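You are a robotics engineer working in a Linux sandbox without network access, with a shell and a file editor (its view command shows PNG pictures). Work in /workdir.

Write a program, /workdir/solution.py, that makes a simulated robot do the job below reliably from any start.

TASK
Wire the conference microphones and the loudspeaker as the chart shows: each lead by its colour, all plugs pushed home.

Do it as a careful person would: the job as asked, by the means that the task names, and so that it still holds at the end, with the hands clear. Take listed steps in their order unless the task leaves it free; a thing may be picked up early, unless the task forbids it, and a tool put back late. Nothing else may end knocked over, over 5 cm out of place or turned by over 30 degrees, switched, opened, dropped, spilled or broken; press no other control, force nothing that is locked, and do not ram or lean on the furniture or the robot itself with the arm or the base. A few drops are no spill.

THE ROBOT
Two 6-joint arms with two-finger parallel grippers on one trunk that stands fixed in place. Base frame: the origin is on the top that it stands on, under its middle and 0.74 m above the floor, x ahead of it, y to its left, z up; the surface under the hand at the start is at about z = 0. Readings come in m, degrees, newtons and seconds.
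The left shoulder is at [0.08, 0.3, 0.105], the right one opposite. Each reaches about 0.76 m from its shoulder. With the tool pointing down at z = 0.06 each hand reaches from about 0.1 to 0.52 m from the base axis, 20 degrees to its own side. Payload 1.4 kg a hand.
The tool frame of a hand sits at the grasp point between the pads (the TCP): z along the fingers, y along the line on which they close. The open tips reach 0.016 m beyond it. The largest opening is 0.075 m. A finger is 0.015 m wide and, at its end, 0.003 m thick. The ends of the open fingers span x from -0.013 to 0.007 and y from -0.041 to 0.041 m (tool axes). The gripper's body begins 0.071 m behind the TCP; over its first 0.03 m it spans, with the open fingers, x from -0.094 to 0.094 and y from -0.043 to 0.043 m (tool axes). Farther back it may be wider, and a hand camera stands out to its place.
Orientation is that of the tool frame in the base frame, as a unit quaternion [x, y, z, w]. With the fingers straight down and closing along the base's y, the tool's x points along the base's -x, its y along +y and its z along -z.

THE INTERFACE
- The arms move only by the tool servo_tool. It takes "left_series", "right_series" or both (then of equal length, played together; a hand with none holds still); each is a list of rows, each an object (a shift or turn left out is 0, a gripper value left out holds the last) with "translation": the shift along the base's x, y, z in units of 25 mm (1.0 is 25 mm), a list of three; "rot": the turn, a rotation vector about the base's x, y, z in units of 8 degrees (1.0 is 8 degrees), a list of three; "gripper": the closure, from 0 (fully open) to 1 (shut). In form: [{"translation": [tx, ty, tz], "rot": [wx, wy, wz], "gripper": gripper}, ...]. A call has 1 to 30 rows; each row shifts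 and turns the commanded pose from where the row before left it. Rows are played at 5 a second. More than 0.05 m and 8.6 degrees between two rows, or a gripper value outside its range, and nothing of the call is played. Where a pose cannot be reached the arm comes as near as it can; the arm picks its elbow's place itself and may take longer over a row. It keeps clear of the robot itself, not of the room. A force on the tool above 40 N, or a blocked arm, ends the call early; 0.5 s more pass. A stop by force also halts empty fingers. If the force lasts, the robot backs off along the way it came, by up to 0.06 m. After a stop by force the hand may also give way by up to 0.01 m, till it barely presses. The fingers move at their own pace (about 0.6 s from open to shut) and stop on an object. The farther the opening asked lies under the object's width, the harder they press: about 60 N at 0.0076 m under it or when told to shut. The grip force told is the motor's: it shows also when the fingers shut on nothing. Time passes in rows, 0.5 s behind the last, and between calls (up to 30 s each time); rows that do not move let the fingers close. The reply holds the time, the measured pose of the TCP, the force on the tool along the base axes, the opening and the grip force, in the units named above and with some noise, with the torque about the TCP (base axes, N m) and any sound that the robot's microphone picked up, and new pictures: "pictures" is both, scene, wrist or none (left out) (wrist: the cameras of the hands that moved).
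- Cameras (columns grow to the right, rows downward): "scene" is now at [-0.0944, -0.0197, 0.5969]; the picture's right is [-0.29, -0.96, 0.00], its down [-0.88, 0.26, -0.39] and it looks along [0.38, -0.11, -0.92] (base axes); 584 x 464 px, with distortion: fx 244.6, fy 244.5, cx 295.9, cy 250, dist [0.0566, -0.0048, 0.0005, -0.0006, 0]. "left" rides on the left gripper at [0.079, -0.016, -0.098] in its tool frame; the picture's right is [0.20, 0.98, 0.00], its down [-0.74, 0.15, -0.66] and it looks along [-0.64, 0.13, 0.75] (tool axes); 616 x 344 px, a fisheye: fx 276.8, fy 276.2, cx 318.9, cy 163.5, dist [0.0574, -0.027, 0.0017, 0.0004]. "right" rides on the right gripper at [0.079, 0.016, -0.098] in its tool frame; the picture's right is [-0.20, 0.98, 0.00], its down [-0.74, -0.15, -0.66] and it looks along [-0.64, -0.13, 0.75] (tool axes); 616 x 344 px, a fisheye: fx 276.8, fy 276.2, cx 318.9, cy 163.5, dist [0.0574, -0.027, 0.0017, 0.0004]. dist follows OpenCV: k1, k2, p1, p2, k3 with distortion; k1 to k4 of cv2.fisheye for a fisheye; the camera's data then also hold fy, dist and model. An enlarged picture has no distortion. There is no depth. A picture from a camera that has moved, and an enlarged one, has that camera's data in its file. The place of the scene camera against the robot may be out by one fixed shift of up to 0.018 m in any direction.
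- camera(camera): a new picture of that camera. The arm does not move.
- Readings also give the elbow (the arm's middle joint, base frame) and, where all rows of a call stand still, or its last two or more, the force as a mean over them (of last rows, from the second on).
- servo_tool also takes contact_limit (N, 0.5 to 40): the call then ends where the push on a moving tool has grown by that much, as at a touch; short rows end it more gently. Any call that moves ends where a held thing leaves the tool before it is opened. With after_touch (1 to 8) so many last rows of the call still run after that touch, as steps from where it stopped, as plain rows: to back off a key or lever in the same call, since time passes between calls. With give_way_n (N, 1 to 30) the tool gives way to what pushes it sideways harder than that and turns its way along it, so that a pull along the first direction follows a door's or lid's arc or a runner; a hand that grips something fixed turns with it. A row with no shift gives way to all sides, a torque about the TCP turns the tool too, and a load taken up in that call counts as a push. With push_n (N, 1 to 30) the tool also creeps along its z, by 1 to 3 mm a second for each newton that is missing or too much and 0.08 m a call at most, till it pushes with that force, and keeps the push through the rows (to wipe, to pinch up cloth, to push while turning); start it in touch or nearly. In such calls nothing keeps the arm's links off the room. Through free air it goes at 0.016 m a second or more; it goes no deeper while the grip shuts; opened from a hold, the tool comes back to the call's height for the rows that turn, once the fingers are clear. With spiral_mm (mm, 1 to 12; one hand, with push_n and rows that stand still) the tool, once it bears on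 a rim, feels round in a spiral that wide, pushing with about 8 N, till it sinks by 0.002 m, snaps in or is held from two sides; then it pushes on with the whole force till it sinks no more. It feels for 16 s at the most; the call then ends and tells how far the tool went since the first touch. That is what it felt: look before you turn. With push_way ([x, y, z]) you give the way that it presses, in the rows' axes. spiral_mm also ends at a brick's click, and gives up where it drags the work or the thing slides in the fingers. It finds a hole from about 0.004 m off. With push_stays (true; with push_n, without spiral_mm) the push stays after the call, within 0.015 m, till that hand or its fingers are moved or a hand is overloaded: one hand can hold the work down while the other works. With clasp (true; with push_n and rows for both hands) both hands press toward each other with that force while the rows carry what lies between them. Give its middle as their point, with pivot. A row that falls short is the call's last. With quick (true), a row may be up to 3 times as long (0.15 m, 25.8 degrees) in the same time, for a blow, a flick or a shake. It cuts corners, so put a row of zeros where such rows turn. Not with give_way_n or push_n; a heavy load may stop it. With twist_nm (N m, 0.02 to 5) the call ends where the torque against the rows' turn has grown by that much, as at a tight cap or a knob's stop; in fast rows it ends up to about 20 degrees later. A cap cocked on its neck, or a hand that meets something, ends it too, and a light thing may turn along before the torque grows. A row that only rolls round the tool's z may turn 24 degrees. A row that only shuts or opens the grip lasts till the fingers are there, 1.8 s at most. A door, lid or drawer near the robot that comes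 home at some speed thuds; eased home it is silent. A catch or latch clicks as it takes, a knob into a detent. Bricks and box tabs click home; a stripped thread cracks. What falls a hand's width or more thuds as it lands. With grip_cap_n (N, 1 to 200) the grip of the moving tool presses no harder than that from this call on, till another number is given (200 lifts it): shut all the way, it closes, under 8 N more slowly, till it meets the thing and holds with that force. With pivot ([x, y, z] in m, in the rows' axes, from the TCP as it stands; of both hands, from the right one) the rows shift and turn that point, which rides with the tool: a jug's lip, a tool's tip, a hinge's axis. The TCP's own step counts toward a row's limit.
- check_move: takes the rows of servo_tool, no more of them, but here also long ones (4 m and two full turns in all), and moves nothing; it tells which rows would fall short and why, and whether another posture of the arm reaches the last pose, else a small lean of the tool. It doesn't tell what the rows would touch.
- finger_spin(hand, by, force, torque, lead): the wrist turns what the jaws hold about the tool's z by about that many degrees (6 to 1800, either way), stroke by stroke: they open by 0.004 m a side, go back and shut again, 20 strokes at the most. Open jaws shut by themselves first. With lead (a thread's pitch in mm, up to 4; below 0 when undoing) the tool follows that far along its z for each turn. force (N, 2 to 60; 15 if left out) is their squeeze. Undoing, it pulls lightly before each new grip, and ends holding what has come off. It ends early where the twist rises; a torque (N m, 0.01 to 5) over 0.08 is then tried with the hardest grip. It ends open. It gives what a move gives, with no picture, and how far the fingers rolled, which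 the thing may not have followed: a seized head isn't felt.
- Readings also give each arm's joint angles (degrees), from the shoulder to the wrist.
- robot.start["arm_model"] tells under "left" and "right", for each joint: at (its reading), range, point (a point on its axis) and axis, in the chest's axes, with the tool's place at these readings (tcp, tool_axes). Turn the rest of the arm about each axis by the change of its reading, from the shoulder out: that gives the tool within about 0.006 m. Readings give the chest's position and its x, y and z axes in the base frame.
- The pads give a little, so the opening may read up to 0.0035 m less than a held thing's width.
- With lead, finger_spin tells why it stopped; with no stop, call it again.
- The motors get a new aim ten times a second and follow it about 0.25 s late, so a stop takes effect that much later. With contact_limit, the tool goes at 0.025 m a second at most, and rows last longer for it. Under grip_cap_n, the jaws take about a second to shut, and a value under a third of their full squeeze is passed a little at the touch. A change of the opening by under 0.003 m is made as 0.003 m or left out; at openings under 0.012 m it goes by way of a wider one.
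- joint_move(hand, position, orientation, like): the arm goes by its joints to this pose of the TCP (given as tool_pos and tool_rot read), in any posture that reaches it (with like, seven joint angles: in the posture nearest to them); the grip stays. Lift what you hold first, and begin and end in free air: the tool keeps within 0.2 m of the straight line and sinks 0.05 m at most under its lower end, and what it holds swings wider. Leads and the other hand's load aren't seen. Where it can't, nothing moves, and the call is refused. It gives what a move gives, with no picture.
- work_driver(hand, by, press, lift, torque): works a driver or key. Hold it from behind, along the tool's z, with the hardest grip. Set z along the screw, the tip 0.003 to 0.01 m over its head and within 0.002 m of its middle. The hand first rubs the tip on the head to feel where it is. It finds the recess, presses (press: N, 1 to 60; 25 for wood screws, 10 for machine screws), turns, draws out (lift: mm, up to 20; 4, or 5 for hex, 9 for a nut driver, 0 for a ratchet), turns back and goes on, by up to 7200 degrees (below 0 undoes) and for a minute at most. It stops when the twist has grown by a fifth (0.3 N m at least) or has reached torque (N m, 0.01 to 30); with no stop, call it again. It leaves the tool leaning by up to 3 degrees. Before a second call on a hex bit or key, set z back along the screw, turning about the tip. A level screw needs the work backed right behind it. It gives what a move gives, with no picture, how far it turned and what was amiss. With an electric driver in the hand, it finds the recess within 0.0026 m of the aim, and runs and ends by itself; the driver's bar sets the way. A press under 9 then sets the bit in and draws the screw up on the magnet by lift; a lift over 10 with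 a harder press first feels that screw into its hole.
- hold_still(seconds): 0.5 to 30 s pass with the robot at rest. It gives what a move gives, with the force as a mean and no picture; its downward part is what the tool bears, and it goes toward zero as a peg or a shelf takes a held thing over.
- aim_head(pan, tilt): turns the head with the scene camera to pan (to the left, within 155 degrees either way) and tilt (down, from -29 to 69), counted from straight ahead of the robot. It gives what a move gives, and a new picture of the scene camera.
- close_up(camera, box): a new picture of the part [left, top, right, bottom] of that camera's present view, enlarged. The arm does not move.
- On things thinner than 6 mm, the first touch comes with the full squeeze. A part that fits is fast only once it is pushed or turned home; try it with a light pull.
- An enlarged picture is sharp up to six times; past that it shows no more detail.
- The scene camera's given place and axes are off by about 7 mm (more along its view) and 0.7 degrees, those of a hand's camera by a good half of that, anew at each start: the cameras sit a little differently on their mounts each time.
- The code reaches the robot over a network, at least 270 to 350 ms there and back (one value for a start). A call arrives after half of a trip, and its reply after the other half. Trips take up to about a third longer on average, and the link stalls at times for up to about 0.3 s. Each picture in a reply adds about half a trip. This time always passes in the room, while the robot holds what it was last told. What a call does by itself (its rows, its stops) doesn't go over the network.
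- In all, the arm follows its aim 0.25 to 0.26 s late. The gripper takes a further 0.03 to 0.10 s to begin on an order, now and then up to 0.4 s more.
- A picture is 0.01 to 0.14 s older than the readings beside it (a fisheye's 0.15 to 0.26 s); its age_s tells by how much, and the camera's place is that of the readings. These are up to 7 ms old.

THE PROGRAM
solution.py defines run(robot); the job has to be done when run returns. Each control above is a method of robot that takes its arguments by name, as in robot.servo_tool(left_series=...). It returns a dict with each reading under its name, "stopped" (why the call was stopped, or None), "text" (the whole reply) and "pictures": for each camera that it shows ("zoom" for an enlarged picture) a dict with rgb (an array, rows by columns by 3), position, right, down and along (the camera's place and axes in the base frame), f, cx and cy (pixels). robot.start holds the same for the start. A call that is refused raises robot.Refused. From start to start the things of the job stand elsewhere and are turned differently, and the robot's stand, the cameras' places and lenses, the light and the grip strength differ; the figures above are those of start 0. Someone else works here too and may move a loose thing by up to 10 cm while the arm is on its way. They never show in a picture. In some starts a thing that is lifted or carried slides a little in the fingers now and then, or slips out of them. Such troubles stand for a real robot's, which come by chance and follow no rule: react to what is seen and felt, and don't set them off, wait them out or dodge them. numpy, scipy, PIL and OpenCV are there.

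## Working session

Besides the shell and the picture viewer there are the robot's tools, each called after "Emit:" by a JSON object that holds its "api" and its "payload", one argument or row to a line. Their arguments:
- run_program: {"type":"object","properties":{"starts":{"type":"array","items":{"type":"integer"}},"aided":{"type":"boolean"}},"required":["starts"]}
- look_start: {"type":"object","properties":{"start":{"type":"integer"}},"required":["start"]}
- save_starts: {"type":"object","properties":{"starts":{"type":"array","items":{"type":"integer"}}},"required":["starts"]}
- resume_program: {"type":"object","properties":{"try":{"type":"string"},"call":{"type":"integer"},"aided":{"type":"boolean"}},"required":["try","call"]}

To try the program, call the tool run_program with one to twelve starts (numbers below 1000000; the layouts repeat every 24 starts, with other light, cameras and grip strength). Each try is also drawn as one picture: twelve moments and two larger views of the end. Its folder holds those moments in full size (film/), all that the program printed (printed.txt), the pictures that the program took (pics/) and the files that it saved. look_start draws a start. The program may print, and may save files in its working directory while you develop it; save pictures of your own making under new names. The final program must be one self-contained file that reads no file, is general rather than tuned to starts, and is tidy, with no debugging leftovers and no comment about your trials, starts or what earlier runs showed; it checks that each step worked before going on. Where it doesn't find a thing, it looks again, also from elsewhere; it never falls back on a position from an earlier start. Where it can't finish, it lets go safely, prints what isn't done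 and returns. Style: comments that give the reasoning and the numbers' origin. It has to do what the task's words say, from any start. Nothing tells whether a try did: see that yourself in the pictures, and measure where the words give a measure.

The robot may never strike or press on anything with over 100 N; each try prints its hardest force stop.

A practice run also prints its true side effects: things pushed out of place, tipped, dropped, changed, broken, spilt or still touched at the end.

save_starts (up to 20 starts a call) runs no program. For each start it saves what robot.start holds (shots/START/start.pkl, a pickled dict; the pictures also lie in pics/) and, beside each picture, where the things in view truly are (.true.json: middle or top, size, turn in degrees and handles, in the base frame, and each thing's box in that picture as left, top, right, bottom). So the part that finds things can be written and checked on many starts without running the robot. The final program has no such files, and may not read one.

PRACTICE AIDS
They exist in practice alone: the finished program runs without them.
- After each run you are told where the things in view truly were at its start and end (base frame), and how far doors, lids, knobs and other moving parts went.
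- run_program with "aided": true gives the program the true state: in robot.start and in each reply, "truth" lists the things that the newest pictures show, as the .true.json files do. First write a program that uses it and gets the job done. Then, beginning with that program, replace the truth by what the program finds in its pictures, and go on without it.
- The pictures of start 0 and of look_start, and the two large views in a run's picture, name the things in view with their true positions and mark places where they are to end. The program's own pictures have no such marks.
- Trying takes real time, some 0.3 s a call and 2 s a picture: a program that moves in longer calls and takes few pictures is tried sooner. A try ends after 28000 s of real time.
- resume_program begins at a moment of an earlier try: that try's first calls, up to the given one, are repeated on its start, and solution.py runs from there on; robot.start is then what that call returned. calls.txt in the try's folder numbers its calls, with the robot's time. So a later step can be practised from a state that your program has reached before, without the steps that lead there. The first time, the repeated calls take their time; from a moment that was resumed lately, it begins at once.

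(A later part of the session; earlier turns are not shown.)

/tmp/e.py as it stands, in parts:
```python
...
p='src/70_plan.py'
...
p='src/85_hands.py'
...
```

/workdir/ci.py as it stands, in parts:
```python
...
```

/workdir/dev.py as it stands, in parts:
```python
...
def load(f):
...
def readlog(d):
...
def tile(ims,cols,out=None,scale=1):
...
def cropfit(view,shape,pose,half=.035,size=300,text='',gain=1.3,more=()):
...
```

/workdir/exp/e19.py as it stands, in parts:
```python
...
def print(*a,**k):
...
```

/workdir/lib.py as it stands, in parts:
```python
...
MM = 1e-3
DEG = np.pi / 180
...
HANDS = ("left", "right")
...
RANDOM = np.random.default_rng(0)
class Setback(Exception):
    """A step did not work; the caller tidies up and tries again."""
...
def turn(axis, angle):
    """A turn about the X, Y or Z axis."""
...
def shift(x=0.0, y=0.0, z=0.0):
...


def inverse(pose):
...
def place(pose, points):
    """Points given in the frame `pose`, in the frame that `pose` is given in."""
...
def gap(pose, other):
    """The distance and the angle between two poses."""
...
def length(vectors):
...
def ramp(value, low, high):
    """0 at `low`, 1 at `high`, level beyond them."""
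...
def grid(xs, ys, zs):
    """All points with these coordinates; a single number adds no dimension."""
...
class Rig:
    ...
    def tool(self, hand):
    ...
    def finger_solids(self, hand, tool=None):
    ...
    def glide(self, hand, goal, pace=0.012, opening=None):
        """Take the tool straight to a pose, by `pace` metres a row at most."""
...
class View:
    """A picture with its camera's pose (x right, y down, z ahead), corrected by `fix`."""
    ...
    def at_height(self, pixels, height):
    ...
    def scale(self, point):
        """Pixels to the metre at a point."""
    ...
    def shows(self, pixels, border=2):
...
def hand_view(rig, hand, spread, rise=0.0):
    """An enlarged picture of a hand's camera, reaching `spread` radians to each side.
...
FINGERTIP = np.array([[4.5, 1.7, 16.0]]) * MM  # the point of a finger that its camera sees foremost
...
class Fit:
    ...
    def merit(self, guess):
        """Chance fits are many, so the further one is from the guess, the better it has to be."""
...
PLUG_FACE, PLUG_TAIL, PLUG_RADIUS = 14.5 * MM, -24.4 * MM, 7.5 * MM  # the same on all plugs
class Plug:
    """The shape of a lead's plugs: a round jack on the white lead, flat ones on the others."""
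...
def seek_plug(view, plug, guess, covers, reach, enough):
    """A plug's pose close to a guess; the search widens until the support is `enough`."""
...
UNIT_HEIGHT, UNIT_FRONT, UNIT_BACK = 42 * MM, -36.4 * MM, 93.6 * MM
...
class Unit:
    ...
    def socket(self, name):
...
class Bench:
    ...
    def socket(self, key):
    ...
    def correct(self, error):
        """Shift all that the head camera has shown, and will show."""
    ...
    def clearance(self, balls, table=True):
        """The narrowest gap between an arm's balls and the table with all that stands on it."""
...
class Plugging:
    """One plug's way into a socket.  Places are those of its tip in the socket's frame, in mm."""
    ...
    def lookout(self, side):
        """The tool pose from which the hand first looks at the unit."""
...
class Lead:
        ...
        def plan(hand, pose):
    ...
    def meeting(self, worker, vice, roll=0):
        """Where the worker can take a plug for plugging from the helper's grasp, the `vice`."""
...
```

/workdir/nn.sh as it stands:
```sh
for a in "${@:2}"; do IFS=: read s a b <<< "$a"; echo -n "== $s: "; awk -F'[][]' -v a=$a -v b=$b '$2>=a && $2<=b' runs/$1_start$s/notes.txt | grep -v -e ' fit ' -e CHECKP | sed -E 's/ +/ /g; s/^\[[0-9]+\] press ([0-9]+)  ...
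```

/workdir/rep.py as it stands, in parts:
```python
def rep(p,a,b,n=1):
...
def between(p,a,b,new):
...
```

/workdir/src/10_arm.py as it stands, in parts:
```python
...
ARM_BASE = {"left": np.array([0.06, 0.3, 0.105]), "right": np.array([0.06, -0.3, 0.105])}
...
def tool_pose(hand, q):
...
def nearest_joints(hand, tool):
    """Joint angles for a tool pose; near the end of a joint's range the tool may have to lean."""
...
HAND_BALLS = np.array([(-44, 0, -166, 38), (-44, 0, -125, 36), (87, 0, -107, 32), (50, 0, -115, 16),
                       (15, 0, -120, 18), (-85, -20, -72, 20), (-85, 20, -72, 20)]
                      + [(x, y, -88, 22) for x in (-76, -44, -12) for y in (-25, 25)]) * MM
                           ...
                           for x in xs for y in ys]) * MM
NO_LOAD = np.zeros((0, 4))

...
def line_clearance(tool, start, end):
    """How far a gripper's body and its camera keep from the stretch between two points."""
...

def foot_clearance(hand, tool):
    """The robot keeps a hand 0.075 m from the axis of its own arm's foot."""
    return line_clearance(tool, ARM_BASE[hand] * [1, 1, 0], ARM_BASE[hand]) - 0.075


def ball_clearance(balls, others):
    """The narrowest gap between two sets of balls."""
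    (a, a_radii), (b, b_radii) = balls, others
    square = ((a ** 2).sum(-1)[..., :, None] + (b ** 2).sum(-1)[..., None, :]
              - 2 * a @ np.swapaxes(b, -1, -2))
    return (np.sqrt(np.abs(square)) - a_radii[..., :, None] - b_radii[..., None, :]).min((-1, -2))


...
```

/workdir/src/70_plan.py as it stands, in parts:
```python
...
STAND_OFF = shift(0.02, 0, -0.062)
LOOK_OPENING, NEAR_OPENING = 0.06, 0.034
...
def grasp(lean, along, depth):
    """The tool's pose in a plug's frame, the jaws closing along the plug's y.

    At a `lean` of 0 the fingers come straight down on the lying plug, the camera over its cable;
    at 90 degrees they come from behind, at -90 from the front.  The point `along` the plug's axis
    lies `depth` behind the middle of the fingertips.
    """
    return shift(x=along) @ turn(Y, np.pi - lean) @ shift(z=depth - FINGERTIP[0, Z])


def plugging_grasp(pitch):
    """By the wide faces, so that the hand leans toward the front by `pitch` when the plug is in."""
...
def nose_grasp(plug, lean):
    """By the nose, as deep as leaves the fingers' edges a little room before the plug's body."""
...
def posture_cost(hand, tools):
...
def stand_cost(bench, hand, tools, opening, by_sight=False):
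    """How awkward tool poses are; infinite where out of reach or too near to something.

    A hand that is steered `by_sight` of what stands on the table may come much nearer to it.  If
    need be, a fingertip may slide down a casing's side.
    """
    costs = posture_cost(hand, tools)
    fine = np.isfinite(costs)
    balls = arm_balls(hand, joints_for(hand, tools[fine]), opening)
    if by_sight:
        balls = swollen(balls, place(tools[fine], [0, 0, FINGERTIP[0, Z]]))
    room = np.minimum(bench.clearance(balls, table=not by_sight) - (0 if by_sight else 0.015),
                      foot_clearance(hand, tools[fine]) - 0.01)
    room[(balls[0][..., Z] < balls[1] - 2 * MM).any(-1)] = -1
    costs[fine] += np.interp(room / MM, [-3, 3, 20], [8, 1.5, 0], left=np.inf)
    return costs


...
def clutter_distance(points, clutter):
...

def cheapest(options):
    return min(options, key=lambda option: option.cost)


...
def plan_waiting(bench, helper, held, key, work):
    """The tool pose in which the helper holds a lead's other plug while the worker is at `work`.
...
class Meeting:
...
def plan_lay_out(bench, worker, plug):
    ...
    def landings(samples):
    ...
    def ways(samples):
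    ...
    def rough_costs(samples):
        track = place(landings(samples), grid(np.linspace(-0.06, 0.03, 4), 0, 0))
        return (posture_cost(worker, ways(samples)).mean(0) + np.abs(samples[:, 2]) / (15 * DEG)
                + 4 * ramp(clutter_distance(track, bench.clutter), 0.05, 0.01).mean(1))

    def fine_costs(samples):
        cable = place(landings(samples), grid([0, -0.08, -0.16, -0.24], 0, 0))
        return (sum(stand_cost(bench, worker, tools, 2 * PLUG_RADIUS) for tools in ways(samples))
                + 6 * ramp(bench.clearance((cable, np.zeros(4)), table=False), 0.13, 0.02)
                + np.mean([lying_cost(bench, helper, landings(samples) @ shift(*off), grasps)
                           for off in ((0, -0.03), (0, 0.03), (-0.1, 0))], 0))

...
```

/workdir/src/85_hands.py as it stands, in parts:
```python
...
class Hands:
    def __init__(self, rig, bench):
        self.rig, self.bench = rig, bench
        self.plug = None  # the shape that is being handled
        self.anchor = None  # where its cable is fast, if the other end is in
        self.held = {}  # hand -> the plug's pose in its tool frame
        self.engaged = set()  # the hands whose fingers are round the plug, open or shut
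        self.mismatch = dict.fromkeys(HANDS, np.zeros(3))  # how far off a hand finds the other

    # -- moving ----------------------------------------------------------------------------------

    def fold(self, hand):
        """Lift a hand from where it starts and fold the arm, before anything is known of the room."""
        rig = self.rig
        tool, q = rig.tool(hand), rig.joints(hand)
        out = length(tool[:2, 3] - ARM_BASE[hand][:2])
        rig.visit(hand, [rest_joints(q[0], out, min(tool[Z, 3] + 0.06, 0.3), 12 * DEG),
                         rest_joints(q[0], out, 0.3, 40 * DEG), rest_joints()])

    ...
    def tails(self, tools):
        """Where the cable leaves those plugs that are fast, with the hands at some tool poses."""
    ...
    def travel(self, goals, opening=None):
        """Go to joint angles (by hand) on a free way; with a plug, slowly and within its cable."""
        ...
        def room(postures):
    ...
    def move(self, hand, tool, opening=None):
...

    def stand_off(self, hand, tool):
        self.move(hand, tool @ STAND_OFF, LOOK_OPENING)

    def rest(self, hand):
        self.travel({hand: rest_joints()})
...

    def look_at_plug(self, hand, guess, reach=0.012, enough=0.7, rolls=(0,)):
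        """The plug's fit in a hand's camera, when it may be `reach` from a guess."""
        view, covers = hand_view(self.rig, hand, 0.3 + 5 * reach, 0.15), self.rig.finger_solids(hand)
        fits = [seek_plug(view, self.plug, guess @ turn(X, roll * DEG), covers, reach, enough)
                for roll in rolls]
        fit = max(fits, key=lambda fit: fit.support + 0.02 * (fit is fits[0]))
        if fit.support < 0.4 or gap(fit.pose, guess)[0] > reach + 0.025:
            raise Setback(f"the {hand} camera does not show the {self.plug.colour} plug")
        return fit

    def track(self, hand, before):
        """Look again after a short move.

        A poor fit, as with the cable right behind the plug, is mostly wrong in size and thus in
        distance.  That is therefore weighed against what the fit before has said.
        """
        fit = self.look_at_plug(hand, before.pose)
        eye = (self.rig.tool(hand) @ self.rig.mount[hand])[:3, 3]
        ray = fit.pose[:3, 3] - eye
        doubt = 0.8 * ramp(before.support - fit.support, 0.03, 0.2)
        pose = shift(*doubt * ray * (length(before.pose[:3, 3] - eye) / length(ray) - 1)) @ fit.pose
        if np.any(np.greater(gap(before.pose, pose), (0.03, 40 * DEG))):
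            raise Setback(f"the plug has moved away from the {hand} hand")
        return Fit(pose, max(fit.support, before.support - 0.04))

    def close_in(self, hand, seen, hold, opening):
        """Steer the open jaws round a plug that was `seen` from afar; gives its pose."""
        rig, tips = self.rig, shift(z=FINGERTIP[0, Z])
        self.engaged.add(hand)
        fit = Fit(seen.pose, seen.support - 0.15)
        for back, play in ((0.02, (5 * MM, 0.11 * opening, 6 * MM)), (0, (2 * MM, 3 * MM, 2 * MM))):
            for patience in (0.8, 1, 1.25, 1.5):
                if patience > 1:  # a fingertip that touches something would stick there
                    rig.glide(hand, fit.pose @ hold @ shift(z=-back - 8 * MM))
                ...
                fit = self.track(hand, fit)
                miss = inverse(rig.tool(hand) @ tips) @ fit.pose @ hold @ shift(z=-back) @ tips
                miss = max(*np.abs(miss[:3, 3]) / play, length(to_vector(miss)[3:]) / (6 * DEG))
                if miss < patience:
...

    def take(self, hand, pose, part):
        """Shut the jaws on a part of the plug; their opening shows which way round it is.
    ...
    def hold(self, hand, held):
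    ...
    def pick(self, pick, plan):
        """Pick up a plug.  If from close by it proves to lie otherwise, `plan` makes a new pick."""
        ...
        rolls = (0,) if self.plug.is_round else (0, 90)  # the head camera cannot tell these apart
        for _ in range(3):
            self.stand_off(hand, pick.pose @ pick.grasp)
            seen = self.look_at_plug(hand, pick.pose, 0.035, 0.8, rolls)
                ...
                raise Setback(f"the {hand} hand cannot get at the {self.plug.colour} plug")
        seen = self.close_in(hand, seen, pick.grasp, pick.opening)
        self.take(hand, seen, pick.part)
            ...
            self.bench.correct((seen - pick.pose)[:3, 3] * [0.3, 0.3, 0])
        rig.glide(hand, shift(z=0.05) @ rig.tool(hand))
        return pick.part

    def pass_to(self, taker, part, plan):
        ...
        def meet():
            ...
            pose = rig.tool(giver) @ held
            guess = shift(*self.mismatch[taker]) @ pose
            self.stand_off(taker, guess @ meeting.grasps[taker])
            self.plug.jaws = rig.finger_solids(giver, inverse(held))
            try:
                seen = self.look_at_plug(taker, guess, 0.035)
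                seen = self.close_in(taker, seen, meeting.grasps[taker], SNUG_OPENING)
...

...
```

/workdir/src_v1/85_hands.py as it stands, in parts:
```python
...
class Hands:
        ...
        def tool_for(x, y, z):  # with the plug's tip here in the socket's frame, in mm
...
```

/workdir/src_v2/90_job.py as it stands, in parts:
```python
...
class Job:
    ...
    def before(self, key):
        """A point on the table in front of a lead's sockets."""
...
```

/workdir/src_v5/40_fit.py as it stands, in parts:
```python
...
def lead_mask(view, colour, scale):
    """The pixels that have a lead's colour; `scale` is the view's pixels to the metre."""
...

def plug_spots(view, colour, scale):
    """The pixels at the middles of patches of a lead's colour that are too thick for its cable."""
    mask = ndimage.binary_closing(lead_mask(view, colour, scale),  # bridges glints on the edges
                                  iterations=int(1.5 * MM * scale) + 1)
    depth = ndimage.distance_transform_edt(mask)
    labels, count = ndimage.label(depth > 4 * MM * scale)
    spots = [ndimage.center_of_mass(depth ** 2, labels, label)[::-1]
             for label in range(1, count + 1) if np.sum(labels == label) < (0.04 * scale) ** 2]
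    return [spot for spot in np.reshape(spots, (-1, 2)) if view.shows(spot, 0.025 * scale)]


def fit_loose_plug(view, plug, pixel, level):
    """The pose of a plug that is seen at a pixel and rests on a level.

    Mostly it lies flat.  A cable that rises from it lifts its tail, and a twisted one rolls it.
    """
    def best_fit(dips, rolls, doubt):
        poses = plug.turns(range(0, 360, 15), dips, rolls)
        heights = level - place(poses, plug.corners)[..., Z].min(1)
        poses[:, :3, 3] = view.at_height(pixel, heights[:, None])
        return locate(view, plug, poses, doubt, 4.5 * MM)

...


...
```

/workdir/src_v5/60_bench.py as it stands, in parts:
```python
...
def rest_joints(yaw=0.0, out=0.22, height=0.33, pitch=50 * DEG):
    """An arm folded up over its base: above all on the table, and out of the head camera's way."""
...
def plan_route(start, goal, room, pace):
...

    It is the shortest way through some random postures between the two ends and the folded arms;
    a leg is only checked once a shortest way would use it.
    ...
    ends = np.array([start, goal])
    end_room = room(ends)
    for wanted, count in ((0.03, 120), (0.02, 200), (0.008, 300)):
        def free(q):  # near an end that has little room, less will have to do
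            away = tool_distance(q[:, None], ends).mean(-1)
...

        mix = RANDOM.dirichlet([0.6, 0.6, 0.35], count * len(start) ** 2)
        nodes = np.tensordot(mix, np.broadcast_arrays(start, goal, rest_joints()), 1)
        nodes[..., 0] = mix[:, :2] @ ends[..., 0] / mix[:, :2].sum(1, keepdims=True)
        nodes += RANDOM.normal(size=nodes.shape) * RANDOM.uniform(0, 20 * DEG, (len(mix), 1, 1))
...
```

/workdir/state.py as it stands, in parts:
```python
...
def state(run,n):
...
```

```bash
cd /workdir && cat > p.py <<'EOF'
from rep import *
rep('src/85_hands.py','''        seen = self.close_in(hand, seen, pick.grasp, pick.opening)''','''        seen = self.close_in(hand, seen, off_table(self.plug, seen.pose, pick.grasp), pick.opening)''')
rep('src/70_plan.py','''def cheapest(options)''','''def off_table(plug, pose, hold):
    """A grasp on a lying plug, turned about the fingertips till the camera is clear of the table.

    The hand may lean 6 degrees more than is read, which brings the camera 0.014 m lower.
    """
    holds = hold @ TIPS @ turn(Y, np.array(sorted(range(-20, 21), key=abs)) * DEG) @ inverse(TIPS)
    heights = (place(pose @ holds, HAND_BALLS[:, :3])[..., Z] - HAND_BALLS[:, 3]).min(1)
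    return holds[np.minimum(heights - place(pose, plug.corners)[:, Z].min(), 0.014).argmax()]


def cheapest(options)''')
rep('src/85_hands.py','''        rig, tips = self.rig, shift(z=FINGERTIP[0, Z])
''','''        rig = self.rig
''')
rep('src/85_hands.py','''inverse(rig.tool(hand) @ tips) @ fit.pose @ hold @ shift(z=-back) @ tips''','''inverse(rig.tool(hand) @ TIPS) @ fit.pose @ hold @ shift(z=-back) @ TIPS''')
rep('src/70_plan.py','''@ shift(z=depth - FINGERTIP[0, Z])''','''@ shift(z=depth) @ inverse(TIPS)''')
rep('src/70_plan.py','''place(tools[fine], [0, 0, FINGERTIP[0, Z]])''','''(tools[fine] @ TIPS)[..., :3, 3]''')
rep('src/10_arm.py','''NO_LOAD = ''','''TIPS = shift(z=0.016)  # the middle between the fingertips
NO_LOAD = ''')
EOF
python3 p.py; grep -n "FINGERTIP" src/*.py; python3 - <<'EOF'
import sys;sys.path.insert(0,'/workdir')
from dev import *
print(glob.glob('/workdir/runs/037_start14[03]/setback*'))
tile([cv2.resize(cv2.imread('/workdir/runs/037_start'+f)[:,:,::-1],(440,440)) for f in('140/setback_092.jpg','140/setback_165.jpg','140/setback_424.jpg','140/setback_561.jpg','143/setback_083.jpg','143/setback_103.jpg')],3,'/workdir/v/a.png')
EOF
```

```text
src/30_view.py:72:FINGERTIP = np.array([[4.5, 1.7, 16.0]]) * MM  # the point of a finger that its camera sees foremost
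src/30_view.py:94:        pixels = [view.pixels(place(tool @ unfix, np.vstack(fingers(FINGERTIP, opening)))) - tips
['/workdir/runs/037_start143/setback_305.jpg', '/workdir/runs/037_start143/setback_125.jpg', '/workdir/runs/037_start143/setback_083.jpg', '/workdir/runs/037_start143/setback_204.jpg', '/workdir/runs/037_start143/setback_244.jpg', '/workdir/runs/037_start143/setback_445.jpg', '/workdir/runs/037_start143/setback_469.jpg', '/workdir/runs/037_start143/setback_254.jpg', '/workdir/runs/037_start143/setback_376.jpg', '/workdir/runs/037_start143/setback_222.jpg', '/workdir/runs/037_start143/setback_093.jpg', '/workdir/runs/037_start143/setback_114.jpg', '/workdir/runs/037_start143/setback_335.jpg', '/workdir/runs/037_start143/setback_356.jpg', '/workdir/runs/037_start143/setback_126.jpg', '/workdir/runs/037_start143/setback_346.jpg', '/workdir/runs/037_start143/setback_103.jpg', '/workdir/runs/037_start143/setback_287.jpg', '/workdir/runs/037_start143/setback_413.jpg', '/workdir/runs/037_start143/setback_270.jpg', '/workdir/runs/037_start143/setback_388.jpg', '/workdir/runs/037_start143/setback_177.jpg', '/workdir/runs/037_start143/setback_366.jpg', '/workdir/runs/037_start143/setback_398.jpg', '/workdir/runs/037_start143/setback_430.jpg', '/workdir/runs/037_start140/setback_561.jpg', '/workdir/runs/037_start140/setback_165.jpg', '/workdir/runs/037_start140/setback_092.jpg', '/workdir/runs/037_start140/setback_574.jpg', '/workdir/runs/037_start140/setback_565.jpg', '/workdir/runs/037_start140/setback_573.jpg', '/workdir/runs/037_start140/setback_552.jpg', '/workdir/runs/037_start140/setback_563.jpg', '/workdir/runs/037_start140/setback_424.jpg']
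```

View /workdir/v/a.png

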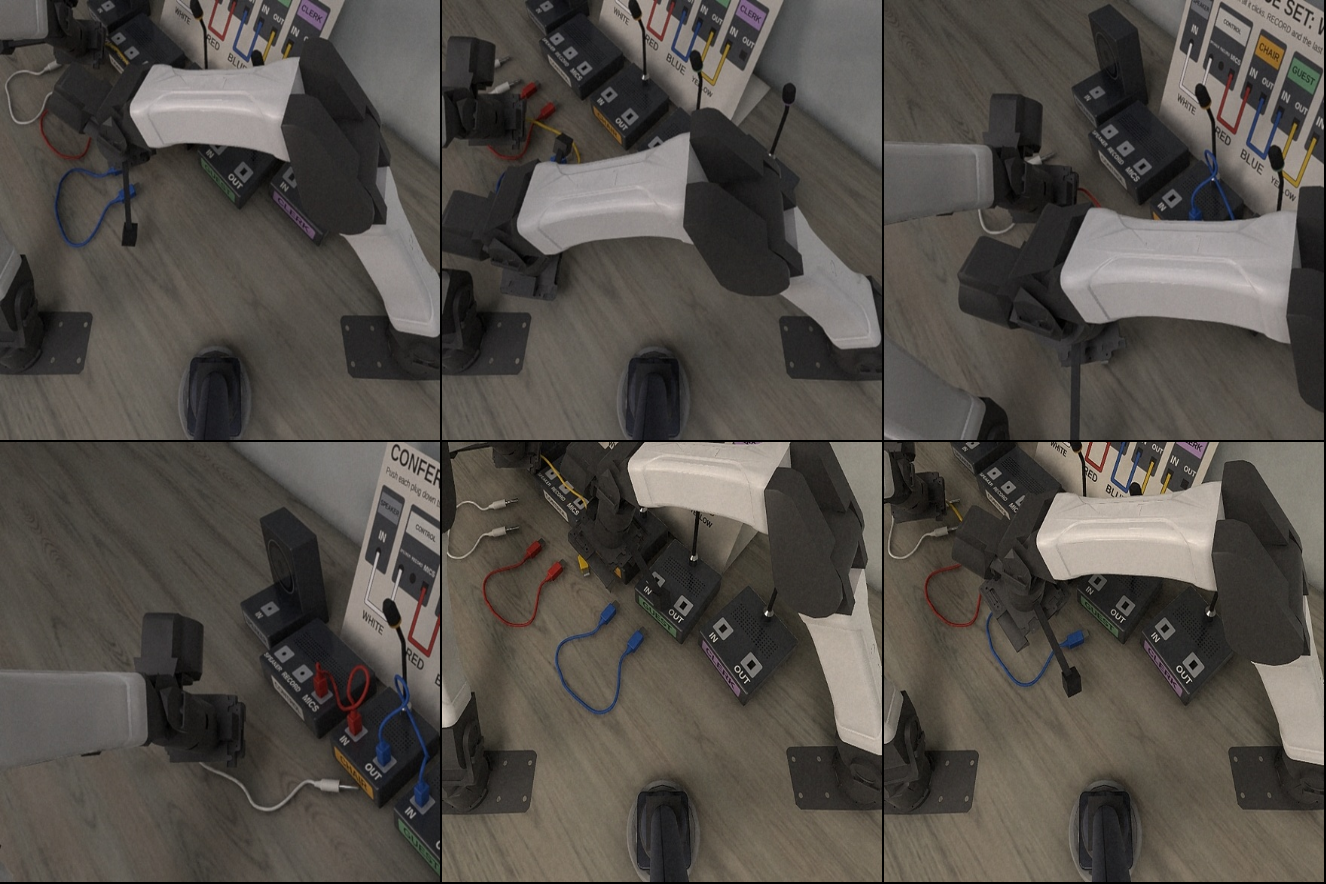

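```bash
cd /workdir && python3 ci.py 037_start143 79 82 | cut -c1-110;python3 ci.py 037_start143 101 102 | cut -c1-110; python3 ci.py 037_start143 112 113 | cut -c1-110; ./nn.sh 037 140:88:97 140:158:164 140:418:424; grep -A0 "\[164\] EXTRA" runs/037_start140/notes.txt | cut -c1-600; python3 - <<'EOF'
import sys;sys.path.insert(0,'/workdir')
from dev import *
E={e['n']:e for e in readlog('/workdir/runs/037_start143') if e['name']=='close_up'}
tile([cv2.resize(load(E[n]['file'])['rgb'],(300,300),interpolation=cv2.INTER_AREA)*1.3 for n in (80,82,102,113,124)],5,'/workdir/v/a.png')
EOF
```

```text
79 move miss [-2.9 -1.1  3.9] 0.2deg tcp [315.6 113.6  70.9] pitch 27
80    fit 0.43 [-98.8   2.4 105.9] ax [ 83.5  -2.1 -55. ] z 21.0 dip -7 F [-1.4, -1.4, -0.5]
80    fit 0.34 [-71.4   3.7  81.9] ax [ 90.6  -2.6 -42.3] z 29.9 dip 2 F [-1.4, -1.4, -0.5]
80    fit 0.59 [-85.4  -0.1  96.2] ax [ 85.8 -33.2 -39.3] z 23.6 dip 2 F [-1.4, -1.4, -0.5]
80    fit 0.62 [-86.   -0.8  98.1] ax [ 87.1 -39.5 -29.1] z 22.2 dip 7 F [-1.4, -1.4, -0.5]
80    fit 0.47 [-88.    3.3  93.9] ax [ 85.   -6.6 -52.3] z 26.8 dip -5 F [-1.4, -1.4, -0.5]
80    fit 0.37 [-22.6 -22.   66.3] ax [ 79.5   9.5 -59.9] z 22.5 dip -10 F [-1.4, -1.4, -0.5]
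80    fit 0.63 [-84.6  -0.2  95.9] ax [ 86.6 -42.9 -25.5] z 23.5 dip 9 F [-1.4, -1.4, -0.5]
80    fit 0.63 [-84.6  -0.2  96. ] ax [ 86.7 -42.9 -25.5] z 23.5 dip 9 F [-1.4, -1.4, -0.5]
81 move miss [-11.5   4.8   5.5] 2.1deg tcp [326.2  88.   69.4] pitch 26
82    fit 0.37 [-52.  -17.   79.4] ax [ 98.1   0.6 -19.6] z 20.7 dip 15 F [0.6, 4.3, 4.4]
82    fit 0.33 [-21.3  -7.7  45.1] ax [ 92.4  10.5 -36.9] z 38.2 dip 4 F [0.6, 4.3, 4.4]
82    fit 0.40 [-48.4 -18.4  88.1] ax [ 89.7  26.3 -35.6] z 11.3 dip 4 F [0.6, 4.3, 4.4]
82    fit 0.34 [-50.8 -17.3  85.8] ax [ 95.    8.9 -29.8] z 14.4 dip 9 F [0.6, 4.3, 4.4]
82    fit 0.34 [-39.4 -13.2  70. ] ax [ 93.9   8.9 -33.2] z 23.7 dip 7 F [0.6, 4.3, 4.4]
82    fit 0.36 [-43.3 -14.1  72.5] ax [ 89.8   7.4 -43.3] z 23.2 dip 0 F [0.6, 4.3, 4.4]
101 move miss [0.3 0.1 4.4] 0.9deg tcp [227.6 126.7  72.2] pitch 27
102    fit 0.39 [-73.1  28.5  86.2] ax [ 87.2  -8.7 -48.3] z 28.1 dip -2 F [-0.3, -2.2, -1.2]
102    fit 0.33 [-51.3  26.2  64.4] ax [ 86.7  -6.7 -49.5] z 37.6 dip -3 F [-0.3, -2.2, -1.2]
102    fit 0.41 [-69.8  28.3  85.1] ax [ 94.2  -7.9 -32.5] z 27.6 dip 8 F [-0.3, -2.2, -1.2]
102    fit 0.37 [-68.2  29.   83. ] ax [ 89.3  -5.6 -44.7] z 28.6 dip 0 F [-0.3, -2.2, -1.2]
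102    fit 0.22 [-70.5  28.4  99.5] ax [ 83.    7.8 -55.2] z 15.1 dip -7 F [-0.3, -2.2, -1.2]
102    fit 0.41 [-82.2  30.8  99.5] ax [ 91.9  -7.4 -38.7] z 20.3 dip 4 F [-0.3, -2.2, -1.2]
112 move miss [2.4 1.6 0.2] 0.6deg tcp [182.  -52.6  69.5] pitch 27
113    fit 0.30 [-84.9  22.7  99.1] ax [ 91.2 -10.9 -39.6] z 3.1 dip -4 F [0.2, 1.1, 0.9]
113    fit 0.11 [-23.3   3.2  56.5] ax [ 92.7  -7.2 -36.7] z 26.0 dip -2 F [0.2, 1.1, 0.9]
113    fit 0.41 [-96.8  26.4 111.6] ax [ 92.   29.7 -25.4] z -5.1 dip 10 F [0.2, 1.1, 0.9]
113    fit 0.43 [-101.7   26.6  118.3] ax [ 93.3  34.1 -11.4] z -9.5 dip 18 F [0.2, 1.1, 0.9]
113    fit 0.33 [-79.2  22.9  92.5] ax [ 87.6 -10.1 -47.1] z 7.0 dip -9 F [0.2, 1.1, 0.9]
113    fit 0.25 [-78.   16.6  96.1] ax [ 90.1  11.  -42. ] z 5.3 dip -2 F [0.2, 1.1, 0.9]
113    fit 0.35 [-80.2  23.   92.3] ax [ 87.6  -8.6 -47.4] z 7.5 dip -9 F [0.2, 1.1, 0.9]
== 140: [90] take right nose 10.4 [-21.8 -0.1 27.4] lean -149 [91] RETRY carry_both there is no free way for the arm [91] RETRY carry_both there is no free way for the arm [91] RETRY carry_both there is no free way for the arm [91] SETBACK there is no free way for the arm [92] PRINT Setback with the yellow lead: there is no free wa [92] lay_down left t=180 [92] let_go left t=180 [95] lay_down right t=215 [96]  held thing left the tool; the commanded pose is now th [96] let_go right t=218 
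== 140: [158] loose [233 195 7](178,0,0) [158] pick right nose cost 6.2 lean -8 t=380 [164] EXTRA None {'right hand out of reach, approached as fa [164] SETBACK far right hand out of reach, approached as far 
== 140: [422] take right nose 10.6 [-24.5 -2.1 26.3] lean -150 [423]  held thing left the tool; the commanded pose is now t [423] SETBACK far stopped in row 5 (right hand): the held th [424] let_go right t=1009 
[164] EXTRA None {'right hand out of reach, approached as far as the arm can': "row 3 (row 3: the arm would meet the robot's body; short by 0.004 m and 0.0 degrees)"}
```

View /workdir/v/a.png

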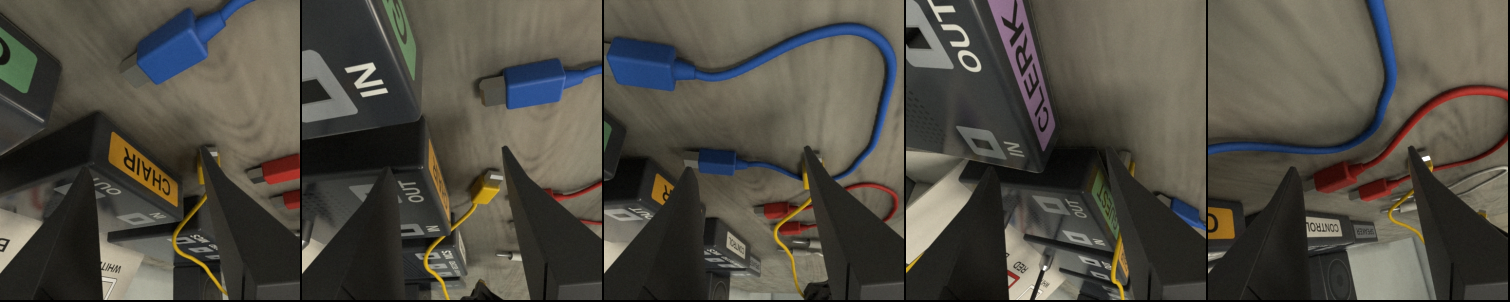

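```bash
cd /workdir && cat > p.py <<'EOF'
from rep import *
between('src/85_hands.py','    def look_at_plug','    def track','''    def look_at_plug(self, hand, guess, reach=0.012, enough=0.7, rolls=(0,)):
        """The plug's fit in a hand's camera, when it may be `reach` from a guess."""
        view, covers = hand_view(self.rig, hand, 0.3 + 5 * reach, 0.15), self.rig.finger_solids(hand)
        fits = [seek_plug(view, self.plug, guess @ turn(X, roll * DEG), covers, reach, enough)
                for roll in rolls]
        fit = max(fits, key=lambda fit: fit.support + 0.02 * (fit is fits[0]))
        return fit if gap(fit.pose, guess)[0] < reach + 0.025 else Fit(guess, 0.0)

    def check_sight(self, hand, fit):
        if fit.support < 0.4:
            raise Setback(f"the {hand} camera does not show the {self.plug.colour} plug")
        return fit

    def find(self, hand, guess, hold, enough=0.7, rolls=(0,)):
        """Stand off from a grasp and find the plug.  A finger may hide it: then the hand steps aside."""
        tool = guess @ hold @ STAND_OFF
        self.move(hand, tool, LOOK_OPENING)
        fit = self.look_at_plug(hand, guess, 0.035, enough, rolls)
        for aside in np.copysign(0.025, (inverse(tool) @ fit.pose)[Y, 3]) * np.array([1, -1]):
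            if fit.support < enough - 0.15:
                self.rig.glide(hand, tool @ shift(y=aside))
                fit = max(fit, self.look_at_plug(hand, guess, 0.035, enough, rolls),
                          key=lambda fit: fit.merit(guess))
        return self.check_sight(hand, fit)

''')
rep('src/85_hands.py','''        fit = self.look_at_plug(hand, before.pose)
''','''        fit = self.check_sight(hand, self.look_at_plug(hand, before.pose))
''')
rep('src/85_hands.py','''    def stand_off(self, hand, tool):
        self.move(hand, tool @ STAND_OFF, LOOK_OPENING)

''','')
between('src/85_hands.py','        for _ in range(3):\n            self.stand_off','        rig.glide(hand, shift(z=0.05)','''        expected, error = pick.pose[:3, 3], self.bias[hand]
        for _ in range(3):
            seen = self.find(hand, shift(*error) @ pick.pose, pick.grasp, 0.8, rolls)
            error = (seen.pose[:3, 3] - expected) * [1, 1, 0]
            if gap(seen.pose, pick.pose)[1] < 16 * DEG:
                break
            pose = shift(*expected - seen.pose[:3, 3]) @ seen.pose
            pose[Z, 3] -= min(place(pose, self.plug.corners)[:, Z].min(), 0)
            pick = plan(hand, pose)
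            if pick.cost == np.inf:
                raise Setback(f"the {hand} hand cannot get at the {self.plug.colour} plug")
        seen = self.close_in(hand, seen, off_table(self.plug, seen.pose, pick.grasp), pick.opening)
        self.take(hand, seen, pick.part)
        error = (seen[:3, 3] - expected) * [1, 1, 0]
        if length(error) < 0.045:  # else somebody has moved the plug
            self.bench.correct(0.25 * error)  # the head camera and this arm share the blame
            self.bias[hand] = 0.5 * error
''')
rep('src/85_hands.py','''            guess = shift(*self.mismatch[taker]) @ pose
            self.stand_off(taker, guess @ meeting.grasps[taker])
''','')
rep('src/85_hands.py','''self.look_at_plug(taker, guess, 0.035)''','''self.find(taker, shift(*self.mismatch[taker]) @ pose, meeting.grasps[taker])''')
rep('src/85_hands.py','''finds the other
''','''finds the other
        self.bias = dict.fromkeys(HANDS, np.zeros(3))  # and what the head camera has shown
''')
between('src/10_arm.py','def foot_clearance','def ball_clearance','''def foot_clearance(tool):
    """The robot keeps its hands 0.075 m from the axes of the arms' feet."""
    return np.min([line_clearance(tool, base * [1, 1, 0], base) - 0.075
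                   for base in ARM_BASE.values()], 0)


''')
rep('src/70_plan.py','foot_clearance(hand, ','foot_clearance(')
rep('src/85_hands.py','foot_clearance(hand, ','foot_clearance(')
between('src/70_plan.py','''        track = place(landings''','''                + np.mean([lying_cost''','''        track = place(landings(samples), grid(np.linspace(-0.06, 0.03, 4), 0, 0))
        cable = place(inverse(bench.row) @ landings(samples), grid([0, -0.24], 0, 0))
        return (posture_cost(worker, ways(samples)).mean(0) + np.abs(samples[:, 2]) / (15 * DEG)
                + 3 * ramp(clutter_distance(track, bench.clutter), 0.05, 0.01).mean(1)
                + 8 * ramp(UNIT_FRONT - cable[..., X].max(1), 0.16, 0.02))

    def fine_costs(samples):
        return (sum(stand_cost(bench, worker, tools, 2 * PLUG_RADIUS) for tools in ways(samples))
''')
EOF
python3 p.py; ./build.sh; grep -n "stand_off\|look_at_plug" src/*.py exp/dbg.py; cat > t57.py <<'EOF'
from state import *
import time
b,rig,L=state('037_start140',91);h=Hands(rig,b);h.plug=Plug('yellow');rig.load=dict(rig.load)
h.hold('left',inverse(plugging_grasp(35*DEG)));h.hold('right',inverse(turn(X,np.pi)@nose_grasp(h.plug,210*DEG)))
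def follow(paths,opening=None): print('ok',len(paths['left']))
rig.follow=follow
_pr=lib.plan_route
def pr(start,goal,room,pace):
    print(start/DEG,goal/DEG,room(np.linspace(start,goal,12))*1e3);
    for q in np.linspace(start,goal,12):
        balls={k:rig.balls(k,x) for k,x in zip(HANDS,q)};T={k:tool_pose(k,x) for k,x in zip(HANDS,q)};t=h.tails(T)
        print(np.array([ball_clearance(*balls.values()),*[b.clearance(balls[k]) for k in HANDS],.26-length(t[0]-t[1]),*[line_clearance(T[k],*t)+.02 for k in HANDS]])*1e3,t[0]*1e3,t[1]*1e3)
    return _pr(start,goal,room,pace)
lib.plan_route=pr
key=('CLERK','IN');p=Plugging(h,'left',key)
w=plan_waiting(b,'right',h.held['right'],key,p.tool_for(0,0,0));print(b.socket(key)[:3,3]*1e3)
try: h.travel({'left':nearest_joints('left',p.lookout(0)),'right':nearest_joints('right',w)})
except Setback as e: print(e)
EOF
python3 t57.py
```

```text
src/85_hands.py:114:    def look_at_plug(self, hand, guess, reach=0.012, enough=0.7, rolls=(0,)):
src/85_hands.py:131:        fit = self.look_at_plug(hand, guess, 0.035, enough, rolls)
src/85_hands.py:135:                fit = max(fit, self.look_at_plug(hand, guess, 0.035, enough, rolls),
src/85_hands.py:145:        fit = self.check_sight(hand, self.look_at_plug(hand, before.pose))
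[ 269.7 -131.3   42. ]
[[ -1.6  16.7 112.9  12.7   3.8 -92.5]
 [ 68.8  38.3  73.2  40.6 -31.6 -44. ]] [[-69.9  13.5  94.4  39.7  14.   20.9]
 [109.5 -47.  146.7  58.2 -40.6 -98.2]] [ 23.1  18.   -5.9  -3.5  -6.8 -31.9 -52.7 -23.1 -19.5 -25.4  11.2  32.6]
[ 82.8  32.6  41.9  84.1  23.1 128.7] [508.7 308.7  86.3] [387.9 182.8  64.2]
[ 73.5  18.   45.   78.2  29.8 128.7] [506.2 262.3  92.4] [349.7 169.8  89.6]
[ 72.5  -5.9  45.   63.8  24.3 128.7] [498.7 216.1  98.8] [313.9 151.4 110.7]
[ 87.8  -3.5  28.5  49.4  23.7 128.7] [486.1 170.8 105.3] [281.  128.6 127.5]
[107.9  -0.6  -6.8  40.1  25.8 128.7] [468.6 127.  112. ] [251.9 102.2 139.6]
[119.4 -11.2 -31.9  38.3  25.3 128.7] [446.4  85.2 119. ] [226.8  73.2 146.9]
[130.9   0.2 -52.7  45.   24.4 128.7] [419.8  45.9 126.2] [206.1  42.8 149.4]
[132.1   7.7 -23.1  60.2  25.6 128.7] [389.    9.7 133.6] [189.7  12.  147.1]
[122.4 -19.5  -2.2  82.8  29.3 128.7] [354.7 -22.9 141.3] [177.5 -18.1 140.2]
[ 97.6 -25.4  28.5 110.5  36.4 128.7] [317.1 -51.6 149.3] [169.1 -46.5 128.8]
[ 79.2  11.2  45.  138.8  47.5 128.7] [276.8 -76.1 157.5] [163.9 -72.4 113.3]
[ 57.8  41.4  45.  157.6  58.4 124.3] [234.3 -96.  165.9] [161.4 -94.9  94. ]
there is no free way for the arm
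```

```bash
cd /workdir && cat > p.py <<'EOF'
from rep import *
rep('src/60_bench.py','''        mix = RANDOM.dirichlet([0.6, 0.6, 0.35], count * len(start) ** 2)
        nodes = np.tensordot(mix, np.broadcast_arrays(start, goal, rest_joints()), 1)
''','''        mix = RANDOM.dirichlet([0.6, 0.6, 0.25, 0.25], count * len(start) ** 2)
        nodes = np.tensordot(mix, np.broadcast_arrays(start, goal, *high), 1)
''')
rep('src/60_bench.py','''    end_room = room(ends)
''','''    end_room = room(ends)
    high = rest_joints(out=np.array([0.22, 0.42]))
''')
rep('src/60_bench.py','''between the two ends and the folded arms;''','''between the two ends and raised arms;''')
between('src/40_fit.py','def plug_spots','def fit_loose_plug','''def plug_spots(view, colour, scale):
    """The pixels at the middles of patches of a lead's colour that are too thick for its cable.

    A patch that is longer than a plug may be two that touch, so its halves count as well.
    """
    mask = ndimage.binary_closing(lead_mask(view, colour, scale),  # bridges glints on the edges
                                  iterations=int(1.5 * MM * scale) + 1)
    depth = ndimage.distance_transform_edt(mask)
    labels, count = ndimage.label(depth > 4 * MM * scale)
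    spots = []
    for label in range(1, count + 1):
        pixels, weights = np.argwhere(labels == label)[:, ::-1], depth[labels == label] ** 2
        if len(pixels) < (0.04 * scale) ** 2:
            offsets = pixels - pixels.mean(0)
            along = offsets @ np.linalg.eigh(offsets.T @ offsets)[1][:, -1]
            parts = [..., along < 0, along > 0] if np.ptp(along) > 0.033 * scale else [...]
            spots += [np.average(pixels[part], 0, weights[part]) for part in parts]
    return [spot for spot in spots if view.shows(spot, 0.025 * scale)]


''')
EOF
python3 p.py; ./build.sh; for i in 1; do python3 t57.py | tail -1; done; cat > t58.py <<'EOF'
# re-run the loose-plug search on a stored head picture: run call colour
import sys
from state import *
ims=[]
for a in sys.argv[1:]:
    run,n,c=a.split(':');n=int(n)
    e=[e for e in readlog('/workdir/runs/'+run) if e['name']=='close_up' and e['n']<=n][-1];v=View(load(e['file']));mid=v.at_height(v.size/2,0)
    for px in plug_spots(v,c,v.scale(mid)):
        f=fit_loose_plug(v,Plug(c),px,0);ims.append(cropfit(v,Plug(c),f.pose,.06,250,'%.2f'%f.support))
tile(ims,6,'v/a.png')
EOF
python3 t58.py 037_start121:138:blue 037_start123:339:blue 037_start123:294:blue
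```

```text
there is no free way for the arm
```

View /workdir/v/a.png

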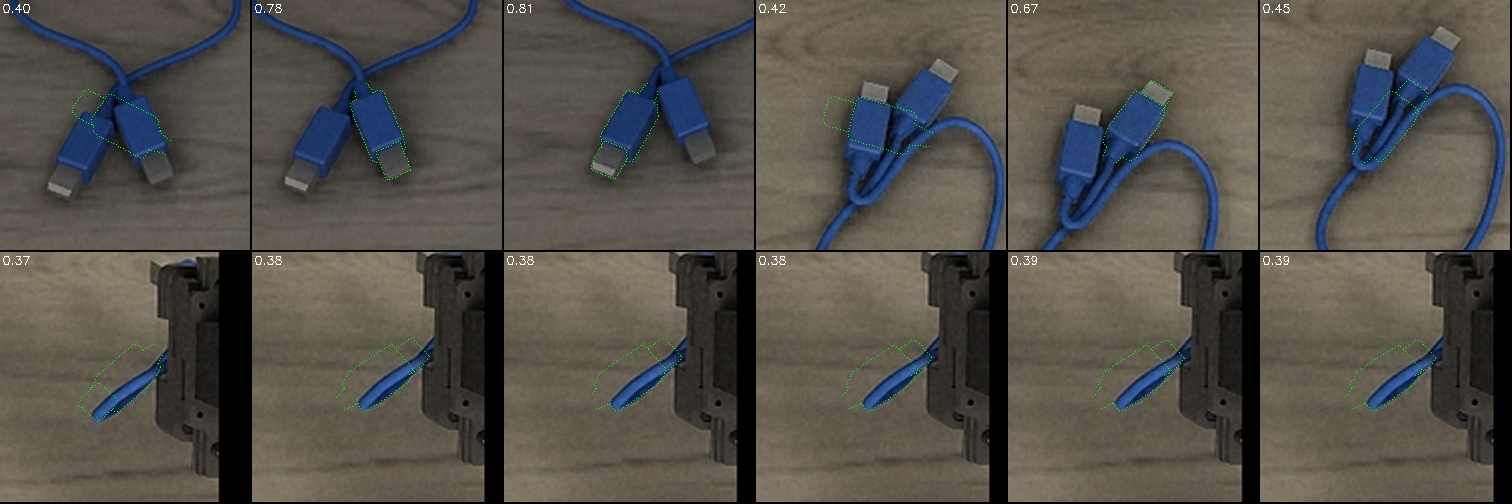

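```bash
cd /workdir && cat > p.py <<'EOF'
from rep import *
between('src/40_fit.py','def plug_spots','def fit_loose_plug','''def plug_spots(view, colour, scale):
    """The pixels at the middles of patches of a lead's colour that are too thick for its cable.

    A plug may touch its cable or the other plug, so a patch's thickest parts count too, and so do
    the halves of one that is longer than a plug.
    """
    mask = ndimage.binary_closing(lead_mask(view, colour, scale),  # bridges glints on the edges
                                  iterations=int(1.5 * MM * scale) + 1)
    depth = ndimage.distance_transform_edt(mask) / scale
    spots = []
    for least in (4 * MM, 7 * MM):
        labels, count = ndimage.label(depth > least)
        for label in range(1, count + 1):
            pixels, weights = np.argwhere(labels == label)[:, ::-1], depth[labels == label] ** 2
            offsets = (pixels - pixels.mean(0)) / scale
            along = offsets @ np.linalg.eigh(offsets.T @ offsets)[1][:, -1]
            for part in [..., along < 0, along > 0] if np.ptp(along) > 0.033 else [...]:
                spot = np.average(pixels[part], 0, weights[part])
                if (np.ptp(along) < 0.1 and weights[part].max() > (4.5 * MM) ** 2
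                        and all(length(spot - other) > 4 * MM * scale for other in spots)):
                    spots.append(spot)
    return [spot for spot in spots if view.shows(spot, 0.025 * scale)]


''')
EOF
python3 p.py; ./build.sh; time python3 t58.py 037_start121:138:blue 037_start123:339:blue 037_start123:294:blue 037_start120:263:white 037_start120:541:white; sed -i 's/^    return _pr(start,goal,room,pace)/    def rm(q):\n        r=room(q)\n        if len(q)>200: print(len(q),(r>.008).sum(),(r>.03).sum(),np.histogram(q[r>.008,0,0]\/DEG,7,(-70,0))[0])\n        return r\n    return _pr(start,goal,rm,pace)/' t57.py; time python3 t57.py | tail -4
```

```text
480 102 34 [27  7  5  6  7 17 24]
800 194 71 [50 18  8  9 26 33 25]
1200 256 94 [53 27 15 13 26 37 58]
there is no free way for the arm
real	0m26.503s
user	0m26.597s
sys	0m0.092s

real	0m8.537s
user	0m8.387s
sys	0m0.244s
```

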